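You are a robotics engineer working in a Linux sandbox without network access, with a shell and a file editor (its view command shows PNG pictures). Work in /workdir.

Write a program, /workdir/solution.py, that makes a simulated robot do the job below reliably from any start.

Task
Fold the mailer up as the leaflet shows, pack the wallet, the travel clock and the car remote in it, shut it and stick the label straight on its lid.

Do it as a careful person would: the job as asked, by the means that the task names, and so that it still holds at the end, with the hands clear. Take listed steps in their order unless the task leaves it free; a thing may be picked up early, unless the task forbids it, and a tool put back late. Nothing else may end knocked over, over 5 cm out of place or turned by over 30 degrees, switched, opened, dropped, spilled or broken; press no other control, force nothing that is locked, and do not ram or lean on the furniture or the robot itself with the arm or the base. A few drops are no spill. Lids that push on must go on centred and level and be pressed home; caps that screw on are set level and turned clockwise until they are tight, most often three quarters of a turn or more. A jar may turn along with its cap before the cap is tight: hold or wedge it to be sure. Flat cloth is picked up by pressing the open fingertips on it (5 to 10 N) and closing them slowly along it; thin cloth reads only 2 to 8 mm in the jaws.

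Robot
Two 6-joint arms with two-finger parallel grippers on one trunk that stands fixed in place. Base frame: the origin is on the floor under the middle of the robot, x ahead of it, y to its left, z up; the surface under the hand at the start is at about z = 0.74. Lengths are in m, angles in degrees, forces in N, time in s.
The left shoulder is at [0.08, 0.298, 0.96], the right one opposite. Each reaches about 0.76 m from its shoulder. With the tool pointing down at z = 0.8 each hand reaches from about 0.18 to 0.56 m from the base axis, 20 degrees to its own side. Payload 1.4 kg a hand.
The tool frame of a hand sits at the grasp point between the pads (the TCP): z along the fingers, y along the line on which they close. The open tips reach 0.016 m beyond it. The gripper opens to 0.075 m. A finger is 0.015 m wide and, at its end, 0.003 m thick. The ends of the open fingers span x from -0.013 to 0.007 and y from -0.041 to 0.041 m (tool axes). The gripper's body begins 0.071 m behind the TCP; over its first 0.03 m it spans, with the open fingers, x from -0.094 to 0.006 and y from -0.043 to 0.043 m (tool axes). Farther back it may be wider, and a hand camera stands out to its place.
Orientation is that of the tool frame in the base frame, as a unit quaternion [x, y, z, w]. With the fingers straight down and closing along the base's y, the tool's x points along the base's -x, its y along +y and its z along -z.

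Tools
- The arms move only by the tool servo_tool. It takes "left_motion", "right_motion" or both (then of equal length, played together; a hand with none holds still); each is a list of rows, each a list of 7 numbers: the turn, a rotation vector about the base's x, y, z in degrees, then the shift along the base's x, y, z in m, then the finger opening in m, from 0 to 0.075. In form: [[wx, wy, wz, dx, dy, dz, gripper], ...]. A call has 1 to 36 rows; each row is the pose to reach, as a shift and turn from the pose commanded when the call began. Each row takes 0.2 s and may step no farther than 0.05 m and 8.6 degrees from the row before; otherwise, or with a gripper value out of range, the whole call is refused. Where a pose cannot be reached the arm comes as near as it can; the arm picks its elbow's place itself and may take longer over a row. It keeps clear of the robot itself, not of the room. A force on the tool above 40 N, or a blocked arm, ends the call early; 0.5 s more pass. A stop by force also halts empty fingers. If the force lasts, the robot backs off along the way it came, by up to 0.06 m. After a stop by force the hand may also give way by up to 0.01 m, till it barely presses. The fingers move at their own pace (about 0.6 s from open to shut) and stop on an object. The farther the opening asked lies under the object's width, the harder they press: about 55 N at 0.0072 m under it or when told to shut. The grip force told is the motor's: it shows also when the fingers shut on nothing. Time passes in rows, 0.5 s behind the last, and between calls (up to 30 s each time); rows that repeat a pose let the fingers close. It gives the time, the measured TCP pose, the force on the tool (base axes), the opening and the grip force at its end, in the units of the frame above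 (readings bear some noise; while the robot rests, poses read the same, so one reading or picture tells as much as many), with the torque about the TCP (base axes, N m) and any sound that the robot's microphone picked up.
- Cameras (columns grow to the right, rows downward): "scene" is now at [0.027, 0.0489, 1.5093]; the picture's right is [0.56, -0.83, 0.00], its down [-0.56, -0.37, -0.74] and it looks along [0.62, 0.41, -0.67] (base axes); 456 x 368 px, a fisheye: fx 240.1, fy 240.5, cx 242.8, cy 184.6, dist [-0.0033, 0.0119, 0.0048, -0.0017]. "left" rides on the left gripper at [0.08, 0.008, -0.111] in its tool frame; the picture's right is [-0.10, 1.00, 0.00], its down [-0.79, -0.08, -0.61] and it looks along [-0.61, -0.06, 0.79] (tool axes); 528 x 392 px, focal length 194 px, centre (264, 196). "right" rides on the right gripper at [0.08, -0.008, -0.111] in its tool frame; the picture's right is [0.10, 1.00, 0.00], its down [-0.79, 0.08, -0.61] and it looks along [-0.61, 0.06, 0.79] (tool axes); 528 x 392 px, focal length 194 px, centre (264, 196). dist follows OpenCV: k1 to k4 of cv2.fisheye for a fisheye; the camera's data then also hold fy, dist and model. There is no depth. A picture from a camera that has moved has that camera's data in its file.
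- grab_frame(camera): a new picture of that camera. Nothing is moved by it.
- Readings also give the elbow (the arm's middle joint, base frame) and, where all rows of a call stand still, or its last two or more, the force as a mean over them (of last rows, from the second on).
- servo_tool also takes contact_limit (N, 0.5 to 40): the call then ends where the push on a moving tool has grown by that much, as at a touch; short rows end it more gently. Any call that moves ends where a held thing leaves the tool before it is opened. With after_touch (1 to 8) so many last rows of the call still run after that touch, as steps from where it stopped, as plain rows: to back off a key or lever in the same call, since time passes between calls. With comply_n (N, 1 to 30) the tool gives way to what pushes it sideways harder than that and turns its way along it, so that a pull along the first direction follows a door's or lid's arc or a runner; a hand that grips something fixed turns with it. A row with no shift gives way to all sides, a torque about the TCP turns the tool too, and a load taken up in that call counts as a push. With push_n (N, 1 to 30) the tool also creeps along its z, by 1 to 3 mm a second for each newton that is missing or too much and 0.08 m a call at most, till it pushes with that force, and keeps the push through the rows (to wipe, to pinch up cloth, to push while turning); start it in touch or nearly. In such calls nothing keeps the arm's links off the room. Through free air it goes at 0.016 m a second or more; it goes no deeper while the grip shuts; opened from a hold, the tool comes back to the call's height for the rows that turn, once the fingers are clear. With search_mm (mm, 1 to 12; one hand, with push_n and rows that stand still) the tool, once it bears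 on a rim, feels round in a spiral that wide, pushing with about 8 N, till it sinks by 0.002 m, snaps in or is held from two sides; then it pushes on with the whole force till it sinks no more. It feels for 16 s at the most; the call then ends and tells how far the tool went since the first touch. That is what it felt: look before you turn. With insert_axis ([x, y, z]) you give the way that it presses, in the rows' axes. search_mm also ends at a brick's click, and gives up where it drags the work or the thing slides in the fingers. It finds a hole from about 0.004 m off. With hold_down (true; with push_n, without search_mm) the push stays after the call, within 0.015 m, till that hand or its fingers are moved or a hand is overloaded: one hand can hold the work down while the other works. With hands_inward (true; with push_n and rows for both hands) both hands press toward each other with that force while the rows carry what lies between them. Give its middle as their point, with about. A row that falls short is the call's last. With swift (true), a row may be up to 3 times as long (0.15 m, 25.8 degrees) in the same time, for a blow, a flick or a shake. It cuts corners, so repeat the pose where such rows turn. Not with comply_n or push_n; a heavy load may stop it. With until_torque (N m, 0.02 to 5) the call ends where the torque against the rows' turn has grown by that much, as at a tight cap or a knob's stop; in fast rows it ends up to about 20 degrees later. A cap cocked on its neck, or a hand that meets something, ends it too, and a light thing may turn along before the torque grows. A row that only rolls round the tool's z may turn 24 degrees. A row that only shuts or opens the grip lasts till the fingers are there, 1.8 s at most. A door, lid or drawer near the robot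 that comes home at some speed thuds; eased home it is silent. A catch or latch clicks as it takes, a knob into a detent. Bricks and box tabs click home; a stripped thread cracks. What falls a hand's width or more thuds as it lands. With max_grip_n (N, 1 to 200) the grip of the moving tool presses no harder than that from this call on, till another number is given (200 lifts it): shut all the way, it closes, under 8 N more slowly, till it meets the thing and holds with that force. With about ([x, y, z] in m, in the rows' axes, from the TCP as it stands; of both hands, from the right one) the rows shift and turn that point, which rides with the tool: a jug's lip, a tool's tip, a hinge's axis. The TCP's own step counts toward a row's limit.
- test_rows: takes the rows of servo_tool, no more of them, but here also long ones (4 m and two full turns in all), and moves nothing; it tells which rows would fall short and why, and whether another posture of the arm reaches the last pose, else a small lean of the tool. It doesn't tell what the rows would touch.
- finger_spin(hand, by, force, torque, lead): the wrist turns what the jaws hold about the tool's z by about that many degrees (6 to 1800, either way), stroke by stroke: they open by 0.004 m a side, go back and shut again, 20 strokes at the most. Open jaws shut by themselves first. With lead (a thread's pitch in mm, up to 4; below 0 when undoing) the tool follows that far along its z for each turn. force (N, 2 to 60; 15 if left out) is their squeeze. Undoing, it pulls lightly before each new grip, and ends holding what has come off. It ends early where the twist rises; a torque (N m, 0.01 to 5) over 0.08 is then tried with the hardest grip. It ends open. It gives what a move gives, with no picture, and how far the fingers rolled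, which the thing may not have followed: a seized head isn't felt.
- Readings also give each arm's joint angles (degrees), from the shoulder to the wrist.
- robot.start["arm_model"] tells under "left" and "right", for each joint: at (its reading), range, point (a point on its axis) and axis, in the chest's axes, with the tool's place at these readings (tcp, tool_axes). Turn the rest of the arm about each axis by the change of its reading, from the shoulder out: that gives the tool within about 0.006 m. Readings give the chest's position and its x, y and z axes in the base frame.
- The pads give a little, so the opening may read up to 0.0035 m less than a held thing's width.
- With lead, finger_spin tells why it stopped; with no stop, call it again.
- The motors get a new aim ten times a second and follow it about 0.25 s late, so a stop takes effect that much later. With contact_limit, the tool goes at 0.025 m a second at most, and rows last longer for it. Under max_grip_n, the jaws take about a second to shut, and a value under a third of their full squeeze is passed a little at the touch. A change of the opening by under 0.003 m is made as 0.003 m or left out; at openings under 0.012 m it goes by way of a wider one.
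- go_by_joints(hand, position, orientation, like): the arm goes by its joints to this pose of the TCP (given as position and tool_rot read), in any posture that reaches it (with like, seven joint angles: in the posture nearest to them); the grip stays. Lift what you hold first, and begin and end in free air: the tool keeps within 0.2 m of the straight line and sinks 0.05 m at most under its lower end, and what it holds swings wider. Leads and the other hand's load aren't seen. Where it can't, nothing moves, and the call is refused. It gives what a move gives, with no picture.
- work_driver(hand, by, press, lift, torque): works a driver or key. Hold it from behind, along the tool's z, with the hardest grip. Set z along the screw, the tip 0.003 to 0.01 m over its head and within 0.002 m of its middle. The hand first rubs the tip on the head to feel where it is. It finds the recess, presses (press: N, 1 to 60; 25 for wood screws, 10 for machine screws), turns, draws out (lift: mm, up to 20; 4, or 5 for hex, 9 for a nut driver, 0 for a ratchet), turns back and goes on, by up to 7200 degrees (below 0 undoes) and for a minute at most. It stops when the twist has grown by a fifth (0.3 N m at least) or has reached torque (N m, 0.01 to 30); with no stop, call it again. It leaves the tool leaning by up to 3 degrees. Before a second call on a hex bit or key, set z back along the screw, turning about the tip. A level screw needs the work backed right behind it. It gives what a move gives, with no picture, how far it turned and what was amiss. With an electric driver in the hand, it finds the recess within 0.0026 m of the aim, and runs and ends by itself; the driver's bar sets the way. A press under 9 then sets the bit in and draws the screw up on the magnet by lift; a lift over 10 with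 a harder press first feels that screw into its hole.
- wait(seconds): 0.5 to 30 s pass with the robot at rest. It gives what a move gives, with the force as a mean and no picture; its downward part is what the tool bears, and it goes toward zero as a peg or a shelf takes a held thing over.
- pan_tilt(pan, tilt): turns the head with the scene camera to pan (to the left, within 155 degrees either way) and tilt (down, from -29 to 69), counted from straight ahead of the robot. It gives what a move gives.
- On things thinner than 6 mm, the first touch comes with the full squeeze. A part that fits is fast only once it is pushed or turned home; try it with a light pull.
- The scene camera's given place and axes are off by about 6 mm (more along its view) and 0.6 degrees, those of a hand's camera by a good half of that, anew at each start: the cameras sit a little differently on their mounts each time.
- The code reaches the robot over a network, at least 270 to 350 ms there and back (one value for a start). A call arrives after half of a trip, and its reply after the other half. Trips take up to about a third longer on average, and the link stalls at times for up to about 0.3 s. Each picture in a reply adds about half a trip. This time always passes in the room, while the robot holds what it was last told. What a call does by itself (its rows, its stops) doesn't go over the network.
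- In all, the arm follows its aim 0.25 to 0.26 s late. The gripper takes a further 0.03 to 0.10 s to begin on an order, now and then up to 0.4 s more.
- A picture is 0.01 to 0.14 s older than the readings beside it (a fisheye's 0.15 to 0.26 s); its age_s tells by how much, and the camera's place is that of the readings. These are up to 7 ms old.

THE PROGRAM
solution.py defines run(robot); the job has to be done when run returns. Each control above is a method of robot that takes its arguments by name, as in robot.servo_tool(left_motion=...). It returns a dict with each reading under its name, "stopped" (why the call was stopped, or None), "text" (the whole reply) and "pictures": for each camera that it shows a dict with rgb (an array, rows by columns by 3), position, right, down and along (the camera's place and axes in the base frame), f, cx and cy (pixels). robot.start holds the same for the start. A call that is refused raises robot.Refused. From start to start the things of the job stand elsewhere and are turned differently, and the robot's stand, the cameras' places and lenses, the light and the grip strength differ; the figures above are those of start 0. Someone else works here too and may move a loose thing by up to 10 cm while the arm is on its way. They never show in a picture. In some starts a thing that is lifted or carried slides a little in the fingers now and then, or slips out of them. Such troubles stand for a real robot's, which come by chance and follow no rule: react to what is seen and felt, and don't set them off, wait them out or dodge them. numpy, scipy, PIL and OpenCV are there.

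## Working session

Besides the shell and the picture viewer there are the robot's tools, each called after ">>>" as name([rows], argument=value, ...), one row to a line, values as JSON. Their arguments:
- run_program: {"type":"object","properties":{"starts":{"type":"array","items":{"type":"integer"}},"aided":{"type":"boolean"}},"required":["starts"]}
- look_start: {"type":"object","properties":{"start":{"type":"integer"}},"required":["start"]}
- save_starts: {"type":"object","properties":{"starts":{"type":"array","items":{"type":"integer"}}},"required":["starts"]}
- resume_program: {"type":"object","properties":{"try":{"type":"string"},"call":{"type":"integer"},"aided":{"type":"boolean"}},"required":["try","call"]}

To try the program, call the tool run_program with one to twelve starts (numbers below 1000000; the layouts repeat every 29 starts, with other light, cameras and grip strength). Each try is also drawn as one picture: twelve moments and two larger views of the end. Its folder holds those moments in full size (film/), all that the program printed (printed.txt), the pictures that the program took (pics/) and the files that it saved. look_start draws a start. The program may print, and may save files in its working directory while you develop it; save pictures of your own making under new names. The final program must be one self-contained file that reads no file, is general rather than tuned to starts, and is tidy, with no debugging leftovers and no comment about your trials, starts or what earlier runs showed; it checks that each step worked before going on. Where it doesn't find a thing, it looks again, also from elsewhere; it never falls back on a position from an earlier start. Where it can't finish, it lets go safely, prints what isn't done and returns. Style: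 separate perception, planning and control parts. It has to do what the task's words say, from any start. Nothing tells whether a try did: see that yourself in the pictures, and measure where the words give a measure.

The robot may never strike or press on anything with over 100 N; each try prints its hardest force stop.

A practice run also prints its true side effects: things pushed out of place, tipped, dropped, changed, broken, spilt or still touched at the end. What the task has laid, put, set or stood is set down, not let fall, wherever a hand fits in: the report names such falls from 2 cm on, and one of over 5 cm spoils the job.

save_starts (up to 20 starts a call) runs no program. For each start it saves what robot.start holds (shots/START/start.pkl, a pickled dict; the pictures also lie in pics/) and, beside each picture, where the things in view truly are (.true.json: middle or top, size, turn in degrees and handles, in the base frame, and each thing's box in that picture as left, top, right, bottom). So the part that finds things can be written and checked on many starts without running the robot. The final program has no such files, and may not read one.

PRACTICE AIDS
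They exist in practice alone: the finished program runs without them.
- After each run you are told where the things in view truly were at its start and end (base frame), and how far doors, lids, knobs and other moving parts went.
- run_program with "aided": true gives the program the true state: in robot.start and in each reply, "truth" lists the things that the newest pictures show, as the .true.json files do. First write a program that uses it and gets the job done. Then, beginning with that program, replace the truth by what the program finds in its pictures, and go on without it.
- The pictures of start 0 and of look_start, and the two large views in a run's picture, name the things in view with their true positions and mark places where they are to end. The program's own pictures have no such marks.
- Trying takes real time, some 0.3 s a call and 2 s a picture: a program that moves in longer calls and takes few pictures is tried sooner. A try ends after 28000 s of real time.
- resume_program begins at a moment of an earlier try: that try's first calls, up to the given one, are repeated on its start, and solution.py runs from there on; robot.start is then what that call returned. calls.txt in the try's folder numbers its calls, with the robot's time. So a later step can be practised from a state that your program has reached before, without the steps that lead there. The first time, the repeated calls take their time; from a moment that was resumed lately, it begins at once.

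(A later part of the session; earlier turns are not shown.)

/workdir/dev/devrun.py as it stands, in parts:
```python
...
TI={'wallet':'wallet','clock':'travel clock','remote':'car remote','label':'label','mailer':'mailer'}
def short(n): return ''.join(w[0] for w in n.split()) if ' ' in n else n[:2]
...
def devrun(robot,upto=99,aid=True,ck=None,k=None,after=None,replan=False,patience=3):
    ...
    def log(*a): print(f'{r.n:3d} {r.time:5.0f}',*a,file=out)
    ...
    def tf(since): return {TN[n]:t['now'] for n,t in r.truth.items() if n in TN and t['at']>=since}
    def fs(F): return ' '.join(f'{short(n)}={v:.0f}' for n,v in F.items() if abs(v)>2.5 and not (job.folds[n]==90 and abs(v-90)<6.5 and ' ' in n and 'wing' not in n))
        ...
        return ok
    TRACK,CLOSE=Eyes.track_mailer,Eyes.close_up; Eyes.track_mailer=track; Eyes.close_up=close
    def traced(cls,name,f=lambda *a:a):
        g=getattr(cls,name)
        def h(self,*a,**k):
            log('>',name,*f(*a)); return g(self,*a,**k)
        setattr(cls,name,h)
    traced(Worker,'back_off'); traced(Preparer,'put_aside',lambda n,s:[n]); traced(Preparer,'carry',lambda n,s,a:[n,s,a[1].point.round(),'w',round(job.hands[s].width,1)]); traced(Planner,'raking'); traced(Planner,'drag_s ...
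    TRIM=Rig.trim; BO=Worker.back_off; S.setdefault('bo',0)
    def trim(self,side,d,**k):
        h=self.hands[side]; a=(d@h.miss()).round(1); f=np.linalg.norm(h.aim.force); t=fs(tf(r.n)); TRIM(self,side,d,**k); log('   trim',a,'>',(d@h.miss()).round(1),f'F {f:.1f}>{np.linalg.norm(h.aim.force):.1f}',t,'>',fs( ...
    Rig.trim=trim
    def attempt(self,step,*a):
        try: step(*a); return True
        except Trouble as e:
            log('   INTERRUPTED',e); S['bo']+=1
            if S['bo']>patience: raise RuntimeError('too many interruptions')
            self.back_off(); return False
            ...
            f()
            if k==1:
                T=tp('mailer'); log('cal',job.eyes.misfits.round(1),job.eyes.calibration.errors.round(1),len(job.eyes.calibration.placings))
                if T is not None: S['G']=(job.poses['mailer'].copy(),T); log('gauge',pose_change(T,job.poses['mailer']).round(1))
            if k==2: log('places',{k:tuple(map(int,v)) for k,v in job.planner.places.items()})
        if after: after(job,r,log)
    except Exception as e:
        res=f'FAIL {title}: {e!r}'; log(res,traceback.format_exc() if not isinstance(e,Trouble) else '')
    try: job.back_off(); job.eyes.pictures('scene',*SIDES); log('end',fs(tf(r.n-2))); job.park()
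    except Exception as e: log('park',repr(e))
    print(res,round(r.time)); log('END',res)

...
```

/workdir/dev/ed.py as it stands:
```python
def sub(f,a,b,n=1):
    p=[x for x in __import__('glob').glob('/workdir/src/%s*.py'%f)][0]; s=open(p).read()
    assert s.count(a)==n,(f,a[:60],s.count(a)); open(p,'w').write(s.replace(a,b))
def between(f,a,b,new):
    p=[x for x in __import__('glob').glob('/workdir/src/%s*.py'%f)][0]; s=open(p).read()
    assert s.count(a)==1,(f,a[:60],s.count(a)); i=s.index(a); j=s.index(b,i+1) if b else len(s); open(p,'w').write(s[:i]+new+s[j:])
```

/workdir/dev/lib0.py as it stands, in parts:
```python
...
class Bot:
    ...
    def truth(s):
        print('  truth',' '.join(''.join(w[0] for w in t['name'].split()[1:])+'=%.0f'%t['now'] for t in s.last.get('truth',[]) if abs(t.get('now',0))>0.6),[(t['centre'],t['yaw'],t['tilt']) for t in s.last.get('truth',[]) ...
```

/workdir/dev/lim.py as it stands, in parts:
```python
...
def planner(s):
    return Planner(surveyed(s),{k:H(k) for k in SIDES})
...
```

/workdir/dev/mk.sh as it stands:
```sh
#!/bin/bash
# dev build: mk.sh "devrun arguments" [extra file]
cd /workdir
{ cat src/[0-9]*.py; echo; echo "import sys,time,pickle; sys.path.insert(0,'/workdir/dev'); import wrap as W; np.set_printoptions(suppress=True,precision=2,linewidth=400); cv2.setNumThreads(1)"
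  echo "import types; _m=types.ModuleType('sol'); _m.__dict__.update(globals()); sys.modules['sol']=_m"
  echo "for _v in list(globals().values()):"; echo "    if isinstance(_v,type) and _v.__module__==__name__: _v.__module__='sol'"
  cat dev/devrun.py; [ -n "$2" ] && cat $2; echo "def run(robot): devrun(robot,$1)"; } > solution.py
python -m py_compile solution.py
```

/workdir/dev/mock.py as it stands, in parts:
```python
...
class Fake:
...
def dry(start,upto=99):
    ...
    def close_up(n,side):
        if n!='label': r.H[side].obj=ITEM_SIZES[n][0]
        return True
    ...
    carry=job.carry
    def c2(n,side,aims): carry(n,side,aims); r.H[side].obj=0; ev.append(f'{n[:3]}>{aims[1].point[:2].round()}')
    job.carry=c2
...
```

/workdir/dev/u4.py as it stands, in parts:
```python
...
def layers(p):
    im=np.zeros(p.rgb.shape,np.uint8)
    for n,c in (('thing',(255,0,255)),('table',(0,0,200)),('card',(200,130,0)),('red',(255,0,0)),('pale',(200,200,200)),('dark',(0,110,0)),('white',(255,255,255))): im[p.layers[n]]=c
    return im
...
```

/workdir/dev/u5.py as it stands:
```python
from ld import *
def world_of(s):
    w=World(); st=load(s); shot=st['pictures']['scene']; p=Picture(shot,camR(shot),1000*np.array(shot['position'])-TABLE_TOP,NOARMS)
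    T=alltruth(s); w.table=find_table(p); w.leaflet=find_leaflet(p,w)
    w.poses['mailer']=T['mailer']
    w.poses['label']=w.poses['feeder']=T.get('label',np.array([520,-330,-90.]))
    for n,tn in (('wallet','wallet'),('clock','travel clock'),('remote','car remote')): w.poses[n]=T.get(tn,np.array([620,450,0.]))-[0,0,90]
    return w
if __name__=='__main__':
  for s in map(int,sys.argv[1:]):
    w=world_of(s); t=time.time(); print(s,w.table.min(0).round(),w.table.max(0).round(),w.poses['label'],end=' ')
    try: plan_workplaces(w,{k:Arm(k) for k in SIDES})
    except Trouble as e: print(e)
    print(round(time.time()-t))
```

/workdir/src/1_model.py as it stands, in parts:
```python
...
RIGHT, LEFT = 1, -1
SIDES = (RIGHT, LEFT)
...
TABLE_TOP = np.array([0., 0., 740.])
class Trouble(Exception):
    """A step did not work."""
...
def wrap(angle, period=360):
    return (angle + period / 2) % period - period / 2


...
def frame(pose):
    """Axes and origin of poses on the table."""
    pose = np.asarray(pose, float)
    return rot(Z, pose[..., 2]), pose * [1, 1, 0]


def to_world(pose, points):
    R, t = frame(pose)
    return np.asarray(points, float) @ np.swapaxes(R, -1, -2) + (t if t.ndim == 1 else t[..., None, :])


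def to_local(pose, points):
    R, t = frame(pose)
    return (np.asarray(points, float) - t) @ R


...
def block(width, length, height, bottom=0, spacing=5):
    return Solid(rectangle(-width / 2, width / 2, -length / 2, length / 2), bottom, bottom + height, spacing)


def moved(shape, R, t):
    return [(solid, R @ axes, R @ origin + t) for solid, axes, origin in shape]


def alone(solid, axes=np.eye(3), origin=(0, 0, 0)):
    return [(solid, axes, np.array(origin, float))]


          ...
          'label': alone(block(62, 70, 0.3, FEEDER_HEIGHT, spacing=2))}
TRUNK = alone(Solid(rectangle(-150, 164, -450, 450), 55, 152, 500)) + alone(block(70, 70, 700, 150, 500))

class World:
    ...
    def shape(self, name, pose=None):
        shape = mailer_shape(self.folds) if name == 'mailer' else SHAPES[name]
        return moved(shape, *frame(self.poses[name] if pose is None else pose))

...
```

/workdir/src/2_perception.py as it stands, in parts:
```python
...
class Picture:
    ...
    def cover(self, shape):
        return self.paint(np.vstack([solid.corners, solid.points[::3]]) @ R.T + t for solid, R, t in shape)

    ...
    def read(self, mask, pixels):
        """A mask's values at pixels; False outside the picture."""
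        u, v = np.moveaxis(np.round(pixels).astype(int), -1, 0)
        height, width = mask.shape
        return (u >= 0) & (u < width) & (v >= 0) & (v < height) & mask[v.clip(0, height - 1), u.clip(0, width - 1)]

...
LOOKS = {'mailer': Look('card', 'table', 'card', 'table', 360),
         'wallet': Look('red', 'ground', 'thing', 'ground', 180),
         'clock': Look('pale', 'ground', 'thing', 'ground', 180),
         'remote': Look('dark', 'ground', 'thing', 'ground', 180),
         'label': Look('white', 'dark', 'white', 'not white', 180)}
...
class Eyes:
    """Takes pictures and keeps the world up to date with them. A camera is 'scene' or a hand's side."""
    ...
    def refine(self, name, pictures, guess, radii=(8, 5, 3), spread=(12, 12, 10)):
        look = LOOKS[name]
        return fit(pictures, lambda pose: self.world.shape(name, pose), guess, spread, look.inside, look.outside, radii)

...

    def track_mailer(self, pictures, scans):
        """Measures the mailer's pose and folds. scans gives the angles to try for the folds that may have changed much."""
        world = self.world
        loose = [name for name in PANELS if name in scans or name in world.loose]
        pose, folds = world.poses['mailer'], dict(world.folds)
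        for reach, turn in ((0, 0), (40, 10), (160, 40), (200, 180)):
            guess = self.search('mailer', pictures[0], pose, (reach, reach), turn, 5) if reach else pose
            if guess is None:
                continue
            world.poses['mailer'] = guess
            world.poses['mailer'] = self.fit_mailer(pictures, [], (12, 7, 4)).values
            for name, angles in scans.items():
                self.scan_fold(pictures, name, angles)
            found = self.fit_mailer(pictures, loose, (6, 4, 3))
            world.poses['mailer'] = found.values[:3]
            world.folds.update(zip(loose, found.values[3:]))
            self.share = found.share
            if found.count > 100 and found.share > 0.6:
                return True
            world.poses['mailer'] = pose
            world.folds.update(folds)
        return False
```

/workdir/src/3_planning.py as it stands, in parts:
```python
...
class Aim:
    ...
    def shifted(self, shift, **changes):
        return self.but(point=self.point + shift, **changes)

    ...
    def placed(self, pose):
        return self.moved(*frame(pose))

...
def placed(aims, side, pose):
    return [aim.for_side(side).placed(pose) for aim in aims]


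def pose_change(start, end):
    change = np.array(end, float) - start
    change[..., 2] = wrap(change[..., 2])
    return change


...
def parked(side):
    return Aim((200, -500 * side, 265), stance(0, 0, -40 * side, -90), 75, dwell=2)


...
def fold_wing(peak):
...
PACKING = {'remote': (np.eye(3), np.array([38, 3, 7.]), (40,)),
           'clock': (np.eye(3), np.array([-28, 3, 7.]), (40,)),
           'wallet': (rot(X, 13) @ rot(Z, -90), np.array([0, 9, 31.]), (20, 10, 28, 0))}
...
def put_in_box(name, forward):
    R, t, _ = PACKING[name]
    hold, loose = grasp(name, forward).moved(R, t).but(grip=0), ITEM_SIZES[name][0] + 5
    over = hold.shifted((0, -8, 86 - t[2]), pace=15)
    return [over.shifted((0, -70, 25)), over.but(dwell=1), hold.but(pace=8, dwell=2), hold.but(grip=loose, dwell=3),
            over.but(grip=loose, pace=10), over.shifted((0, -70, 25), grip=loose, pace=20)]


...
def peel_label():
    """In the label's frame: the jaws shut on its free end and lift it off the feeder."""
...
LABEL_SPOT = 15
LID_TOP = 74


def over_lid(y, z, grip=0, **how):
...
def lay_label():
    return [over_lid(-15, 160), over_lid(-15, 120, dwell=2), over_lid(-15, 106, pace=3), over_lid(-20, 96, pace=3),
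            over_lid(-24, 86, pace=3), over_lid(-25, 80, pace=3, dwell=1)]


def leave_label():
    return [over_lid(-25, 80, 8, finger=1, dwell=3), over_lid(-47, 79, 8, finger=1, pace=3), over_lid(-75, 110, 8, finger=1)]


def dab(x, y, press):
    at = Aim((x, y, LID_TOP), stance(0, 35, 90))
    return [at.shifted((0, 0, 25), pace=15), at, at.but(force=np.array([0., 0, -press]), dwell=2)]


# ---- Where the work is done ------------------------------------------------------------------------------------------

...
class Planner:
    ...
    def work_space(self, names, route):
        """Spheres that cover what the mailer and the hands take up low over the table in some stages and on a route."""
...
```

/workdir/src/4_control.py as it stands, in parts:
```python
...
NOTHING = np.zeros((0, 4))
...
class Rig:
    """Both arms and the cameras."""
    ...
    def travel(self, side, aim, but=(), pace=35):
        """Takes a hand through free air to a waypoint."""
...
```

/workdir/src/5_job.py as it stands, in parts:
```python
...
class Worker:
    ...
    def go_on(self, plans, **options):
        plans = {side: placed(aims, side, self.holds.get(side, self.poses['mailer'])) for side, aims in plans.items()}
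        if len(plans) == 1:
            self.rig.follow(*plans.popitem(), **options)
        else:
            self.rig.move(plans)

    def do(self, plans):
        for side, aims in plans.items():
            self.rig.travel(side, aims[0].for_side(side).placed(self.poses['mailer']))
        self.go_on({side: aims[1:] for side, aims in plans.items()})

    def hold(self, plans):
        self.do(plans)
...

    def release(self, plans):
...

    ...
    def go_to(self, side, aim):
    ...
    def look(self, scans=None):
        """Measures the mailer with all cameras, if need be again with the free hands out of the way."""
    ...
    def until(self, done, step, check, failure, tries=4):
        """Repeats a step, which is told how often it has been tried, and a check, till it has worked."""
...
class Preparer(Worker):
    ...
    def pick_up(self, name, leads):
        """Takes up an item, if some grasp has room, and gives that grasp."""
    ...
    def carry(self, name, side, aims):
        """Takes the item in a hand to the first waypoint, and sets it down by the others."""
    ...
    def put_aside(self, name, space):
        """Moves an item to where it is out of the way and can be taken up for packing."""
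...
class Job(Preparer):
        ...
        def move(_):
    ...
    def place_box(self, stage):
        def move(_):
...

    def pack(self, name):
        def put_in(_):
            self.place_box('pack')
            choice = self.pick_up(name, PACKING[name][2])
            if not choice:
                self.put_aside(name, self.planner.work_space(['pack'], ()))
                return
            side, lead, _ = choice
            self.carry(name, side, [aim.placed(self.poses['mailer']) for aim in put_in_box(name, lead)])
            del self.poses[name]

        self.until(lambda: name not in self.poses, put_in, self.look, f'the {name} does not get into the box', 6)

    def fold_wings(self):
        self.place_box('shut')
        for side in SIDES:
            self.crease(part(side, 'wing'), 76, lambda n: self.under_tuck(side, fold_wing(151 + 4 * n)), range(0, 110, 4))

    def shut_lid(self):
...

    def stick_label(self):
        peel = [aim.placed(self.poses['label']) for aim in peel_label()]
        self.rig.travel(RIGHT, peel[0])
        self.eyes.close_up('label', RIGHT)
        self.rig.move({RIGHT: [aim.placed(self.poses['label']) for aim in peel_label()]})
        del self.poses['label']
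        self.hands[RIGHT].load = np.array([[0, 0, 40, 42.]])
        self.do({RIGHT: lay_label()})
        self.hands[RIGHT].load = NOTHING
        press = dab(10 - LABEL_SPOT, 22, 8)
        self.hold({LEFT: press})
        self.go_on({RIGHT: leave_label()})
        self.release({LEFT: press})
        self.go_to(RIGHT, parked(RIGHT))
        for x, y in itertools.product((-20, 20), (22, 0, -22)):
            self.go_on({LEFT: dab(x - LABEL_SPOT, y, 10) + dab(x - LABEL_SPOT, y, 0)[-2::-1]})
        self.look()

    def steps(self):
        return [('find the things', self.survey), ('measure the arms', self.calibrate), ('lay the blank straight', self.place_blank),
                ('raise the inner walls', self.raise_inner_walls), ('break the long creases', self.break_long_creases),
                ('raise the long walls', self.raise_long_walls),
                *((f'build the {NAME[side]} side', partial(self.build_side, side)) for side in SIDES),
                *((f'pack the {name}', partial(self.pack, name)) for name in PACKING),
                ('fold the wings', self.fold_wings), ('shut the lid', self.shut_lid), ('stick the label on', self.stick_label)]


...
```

View /workdir/v/a.png

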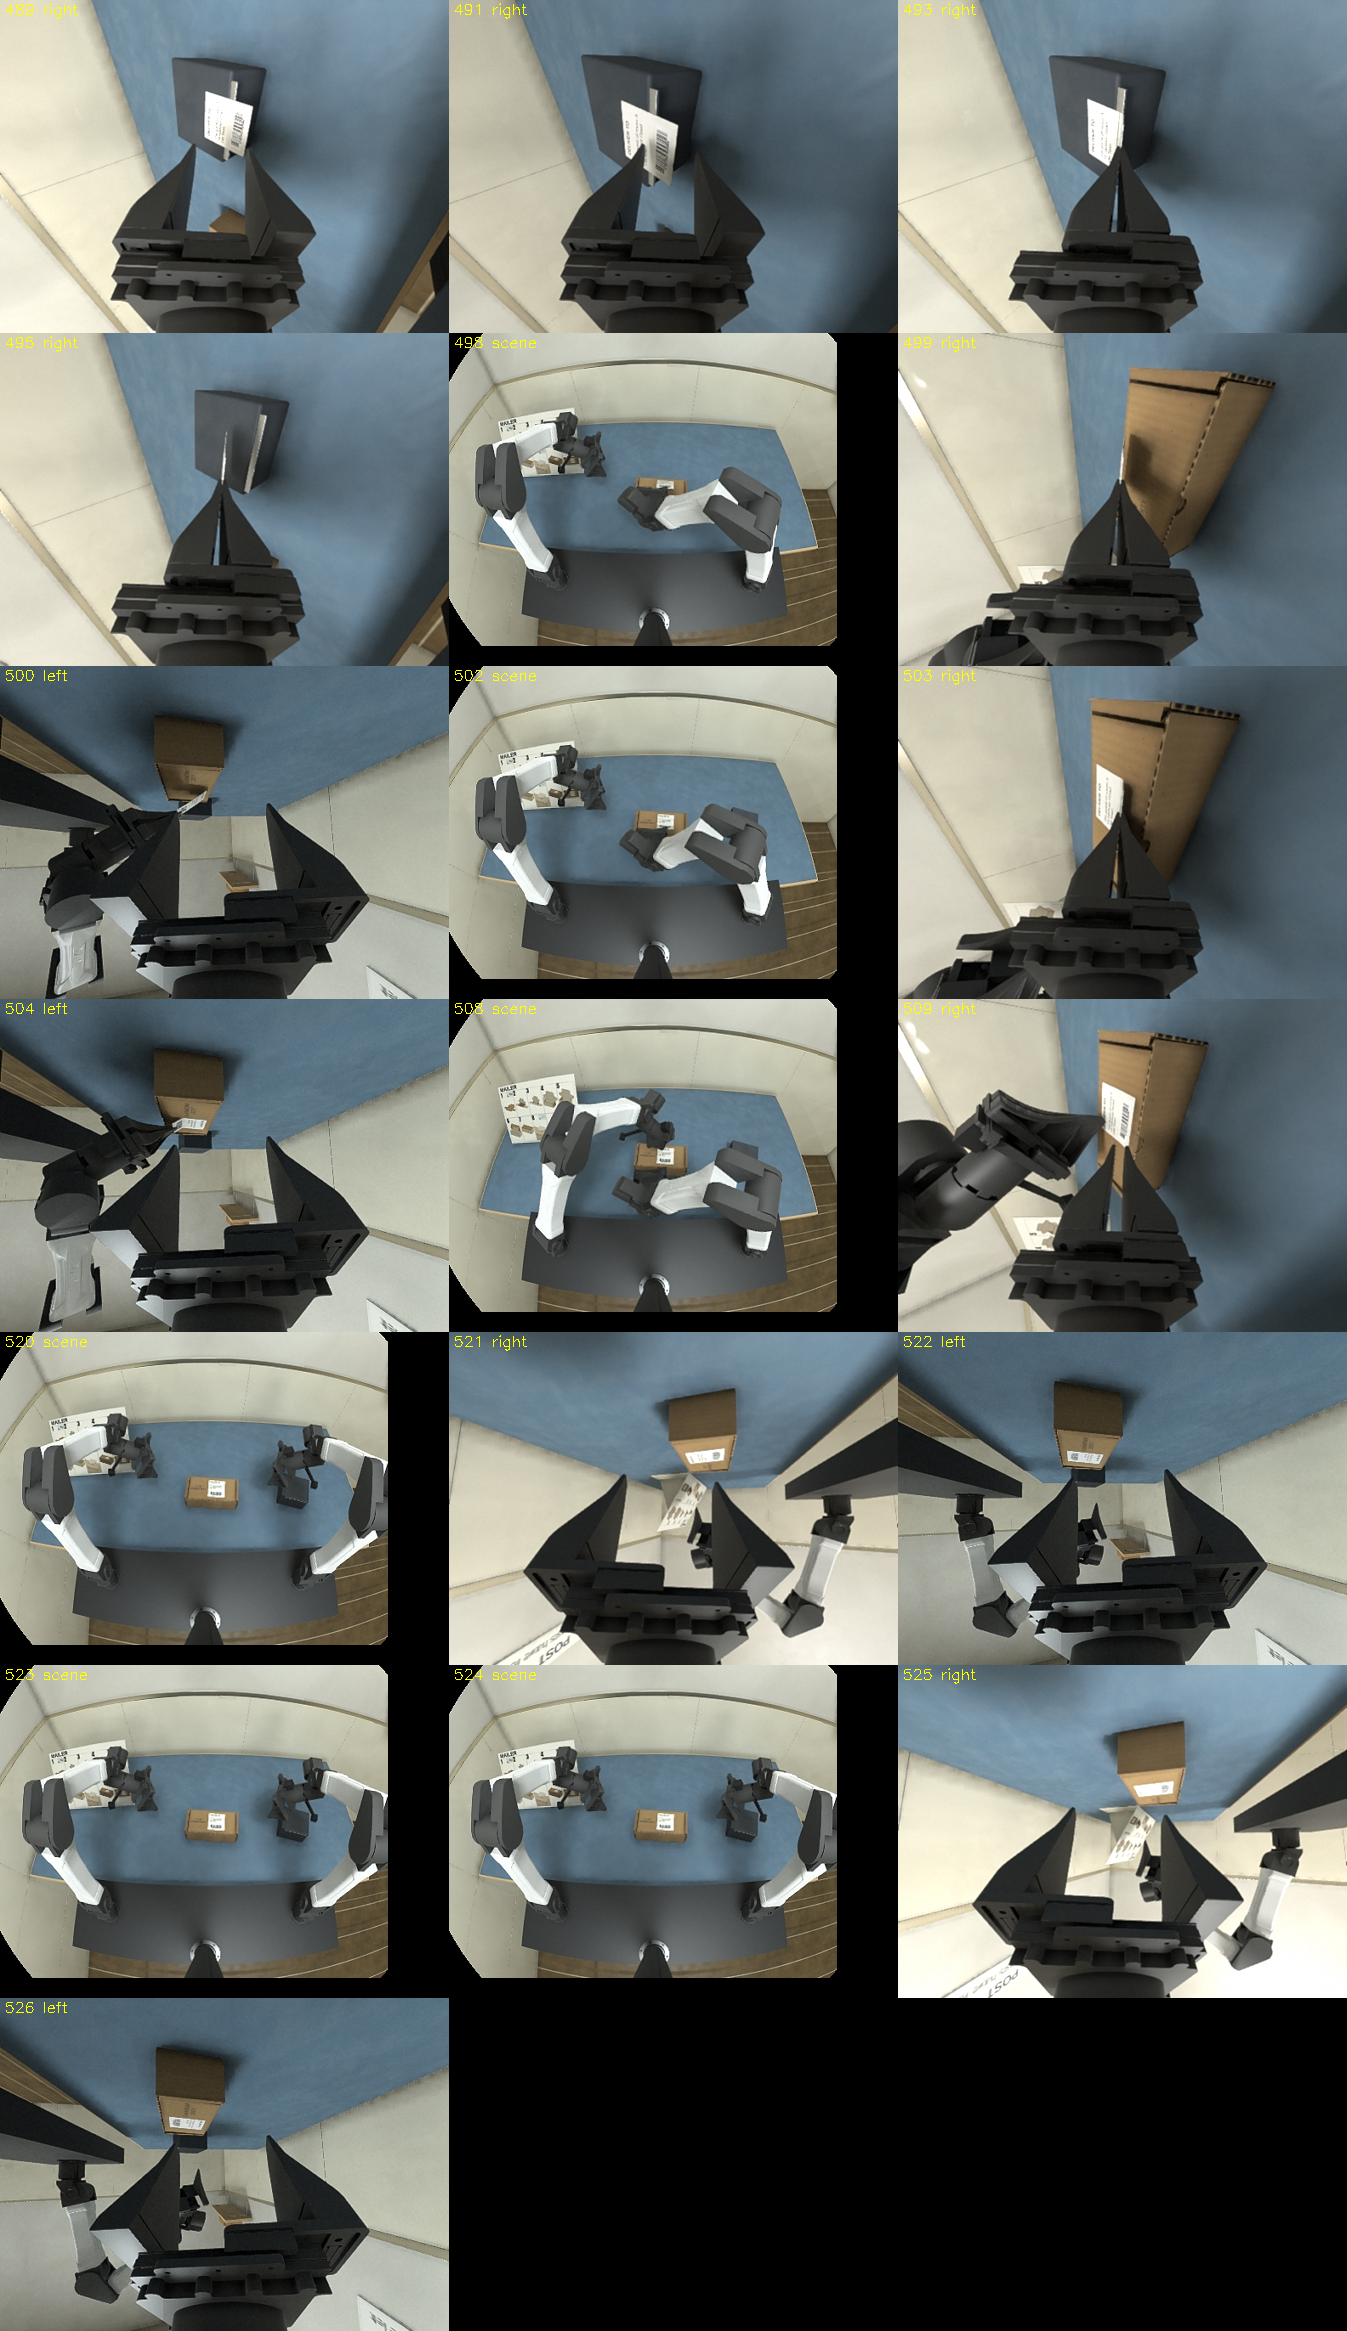

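```bash
cd /workdir; cat > /tmp/e.py <<'EOF'
exec(open('/workdir/dev/ed.py').read())
sub(2,"    def track_mailer(self, pictures, scans):",'''    def sees_in_box(self, name):
        """Whether enough of an item's colour shows in the box's opening."""
        (picture,), pose = self.pictures('scene'), self.world.poses['mailer']
        opening, item = picture.cover(moved(OPENING, *frame(pose))), picture.cover(self.world.shape(name, pose))
        self.score = picture.layers[LOOKS[name].colour][opening].sum() / item.sum()
        return self.score > 0.25

    def find_stuck_label(self, guess):
        """The pose of the label on the lid, near a guess, or None."""
        pictures = self.pictures('scene', *SIDES)
        found = self.refine('label', pictures, self.refine('label', pictures[:1], guess).values, (5, 3))
        self.score = found.share
        return found.values if found.count > 40 and found.share > 0.5 else None

    def track_mailer(self, pictures, scans):''')
sub(1,"TRUNK = alone(","OPENING = alone(block(170, 84, 1, 72))\nTRUNK = alone(")
between(5,"    def pack(self, name):","    def fold_wings(self):",'''    def pack(self, name):
        def put_in(_):
            self.place_box('pack')
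            choice = self.pick_up(name, PACKING[name][2])
            if choice:
                side, lead, _ = choice
                self.carry(name, side, [aim.placed(self.poses['mailer']) for aim in put_in_box(name, lead)])
            else:
                self.put_aside(name, self.planner.work_space(['pack'], ()))

        def check():
            self.look()
            if self.eyes.sees_in_box(name):
                del self.poses[name]

        self.until(lambda: name not in self.poses, put_in, check, f'the {name} does not get into the box', 6)

''')
sub(5,"fold_wing(151 + 4 * n)), range(0, 110, 4))","fold_wing(151 + 4 * n)), range(0, 110, 4))")
between(5,"    def stick_label(self):","    def steps(self):",'''    def take_label(self):
        def peel(_):
            self.rig.travel(RIGHT, peel_label()[0].placed(self.poses['label']))
            self.eyes.close_up('label', RIGHT)
            self.rig.move({RIGHT: placed(peel_label(), RIGHT, self.poses['label'])})

        def check():
            if not self.eyes.close_up('label', RIGHT):
                del self.poses['label']
                self.hands[RIGHT].load = LABEL_LOAD

        self.until(lambda: 'label' not in self.poses, peel, check, 'the label does not come off its feeder')

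    def stick_label(self):
        """One hand lays the label on the lid, and the other pins it there and then presses it on all over."""
        self.take_label()
        self.look(but=RIGHT)
        self.do({RIGHT: lay_label()})
        self.hands[RIGHT].load = NOTHING
        pin = dab(10 - LABEL_SPOT, 22, 8)
        self.hold({LEFT: pin})
        self.go_on({RIGHT: leave_label()})
        self.release({LEFT: pin})
        self.look()
        box = self.poses['mailer']
        label = self.eyes.find_stuck_label(np.r_[to_world(box, [LABEL_SPOT, 0, 0])[:2], box[2]])
        if label is None:
            raise Trouble('the label is not on the lid')
        self.go_to(RIGHT, parked(RIGHT))
        self.rig.travel(LEFT, placed(press_label(), LEFT, label)[0])
        self.rig.move({LEFT: placed(press_label(), LEFT, label)})
        print(f'The label is on the lid, turned by {wrap(label[2] - box[2]):.0f} degrees.')

''')
sub(5,"        self.look(but=RIGHT)\n","")
sub(3,"LID_TOP = 74\n","LID_TOP = 74\nLABEL_LOAD = np.array([[0, 0, 40, 42.]])\n")
sub(3,"# ---- Where the work is done",'''def press_label():
    """In the label's frame: dabs all over it, row by row from the end that lies down first."""
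    aims = []
    for row, y in enumerate((27, 14, 0, -14, -27)):
        for x in (22, 0, -22)[::(-1) ** row]:
            over, down, pressed = dab(x, y, 10)
            aims += [down.shifted((0, 0, 10)), down, pressed, down, down.shifted((0, 0, 10))]
    return [aims[0].shifted((0, 0, 25)), *aims, over]


# ---- Where the work is done''')
EOF
python /tmp/e.py; grep -n "^def to_world" -A8 src/1_model.py
python - <<'EOF'
p='/workdir/dev/devrun.py'; s=open(p).read()
s=s.replace("    TRIM=Rig.trim;","""    SIB,FSL=Eyes.sees_in_box,Eyes.find_stuck_label
    def rel(n):
        L,M=r.truth.get(TI[n]),r.truth['mailer']
        if L and r.n-L['at']<4: return to_local(np.array([1000*M['centre'][0],1000*M['centre'][1],M['yaw']]),np.array(L['centre'])*1000-TABLE_TOP).round(1),round(wrap(L['yaw']-M['yaw'],180)),'tilt',L.get('tilt'),L.get('foot_top_z')
        return ('unseen',)
    def sib(self,n): ok=SIB(self,n); log('in box',n,ok,round(float(self.score),2),*rel(n)); return ok
    def fsl(self,g): x=FSL(self,g); log('label',None if x is None else pose_change(g,x).round(1),round(float(self.score),2),*rel('label')); return x
    Eyes.sees_in_box,Eyes.find_stuck_label=sib,fsl
    TRIM=Rig.trim;""")
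s=s.replace("log('end',fs(tf(r.n-2)));","log('end',' '.join(f'{short(n)}={v:.0f}' for n,v in tf(r.n-2).items()),*rel('label'));")
open(p,'w').write(s)
p='/workdir/dev/mock.py'; s=open(p).read()
s=s.replace("        return True\n    E.close_up=close_up","        return n!='label' or r.H[side].g>5\n    E.close_up=close_up; E.sees_in_box=lambda n:bool(np.linalg.norm(r.last_drop-job.poses['mailer'][:2])<60); E.find_stuck_label=lambda g:g; r.last_drop=np.zeros(2)")
s=s.replace("r.H[side].obj=0; ev","r.H[side].obj=0; r.last_drop=aims[2].point[:2]; ev")
open(p,'w').write(s)
EOF
cd dev; python mock.py 11 2>&1 | tail -5; cd ..; dev/mk.sh "aid=False,patience=6"
```

```text
88:def to_world(pose, points):
89-    R, t = frame(pose)
90-    return np.asarray(points, float) @ np.swapaxes(R, -1, -2) + (t if t.ndim == 1 else t[..., None, :])
91-
92-
93-def to_local(pose, points):
94-    R, t = frame(pose)
95-    return (np.asarray(points, float) - t) @ R
96-
Interrupted: the left hand cannot reach that far.
The label is on the lid, turned by 0 degrees.
11 9/0 94/1 160/8 240/0 368/1 435/1 612/1 764/2 835/5 878/1 920/1 985/0 1057/0 1160/3 calls 265 clo>[401. 373.] rem>[ 601. -199.] drag rem>[432. -23.] clo>[432.  43.] wal>[425.   9.]
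    {'prise': (395, 35, -82), 'front': (395, 35, -82), 'back': (380, 35, -82), 'walls': (395, -25, -74), 'right': (380, 55, -82), 'left': (380, -25, -98), 'pack': (425, 15, -90), 'shut': (410, -25, -98)} {'stick the labe:F7r': -5}
```

```bash
cd /workdir && ls && wc -l src/*.py && tail -5 solution.py && cat dev/mk.sh
```

```text
__pycache__
dev
pics
runs
shots
solution.py
src
start0
v
   340 src/1_model.py
   459 src/2_perception.py
   760 src/3_planning.py
   248 src/4_control.py
   470 src/5_job.py
  2277 total
    job.eyes.pictures(*cams); F={TN[n]:t['now'] for n,t in r.truth.items() if n in TN and t['at']>=r.n-len(cams)+1}; tab=''
    if side and job.folds[part(side,'outer')]!=90 and all(part(side,n) in F for n in('outer','top','inner')):
        o,t,i=(F[part(side,n)] for n in('outer','top','inner')); tab='tab '+str(([98,1.5]+72*cs(o)+6*cs(o+t)+73*cs(o+t+i)).round(1))
    log(tag,' '.join(f'{short(n)}={v:.0f}' for n,v in F.items() if abs(v)>2.5 and not(job.folds[n]==90 and ' ' in n and 'wing' not in n)),tab,*(() if side is None else ('miss',(job.hands[side].miss()@frame(job.poses['mailer'])[0]).round(1),'w',round(job.hands[side].width,1),r.last[NAME[side]+'_gripper_force'],r.last[NAME[side]+'_contact_force'])))
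def run(robot): devrun(robot,aid=False,patience=6)
#!/bin/bash
# dev build: mk.sh "devrun arguments" [extra file]
cd /workdir
{ cat src/[0-9]*.py; echo; echo "import sys,time,pickle; sys.path.insert(0,'/workdir/dev'); import wrap as W; np.set_printoptions(suppress=True,precision=2,linewidth=400); cv2.setNumThreads(1)"
  echo "import types; _m=types.ModuleType('sol'); _m.__dict__.update(globals()); sys.modules['sol']=_m"
  echo "for _v in list(globals().values()):"; echo "    if isinstance(_v,type) and _v.__module__==__name__: _v.__module__='sol'"
  cat dev/devrun.py; [ -n "$2" ] && cat $2; echo "def run(robot): devrun(robot,$1)"; } > solution.py
python -m py_compile solution.py
```

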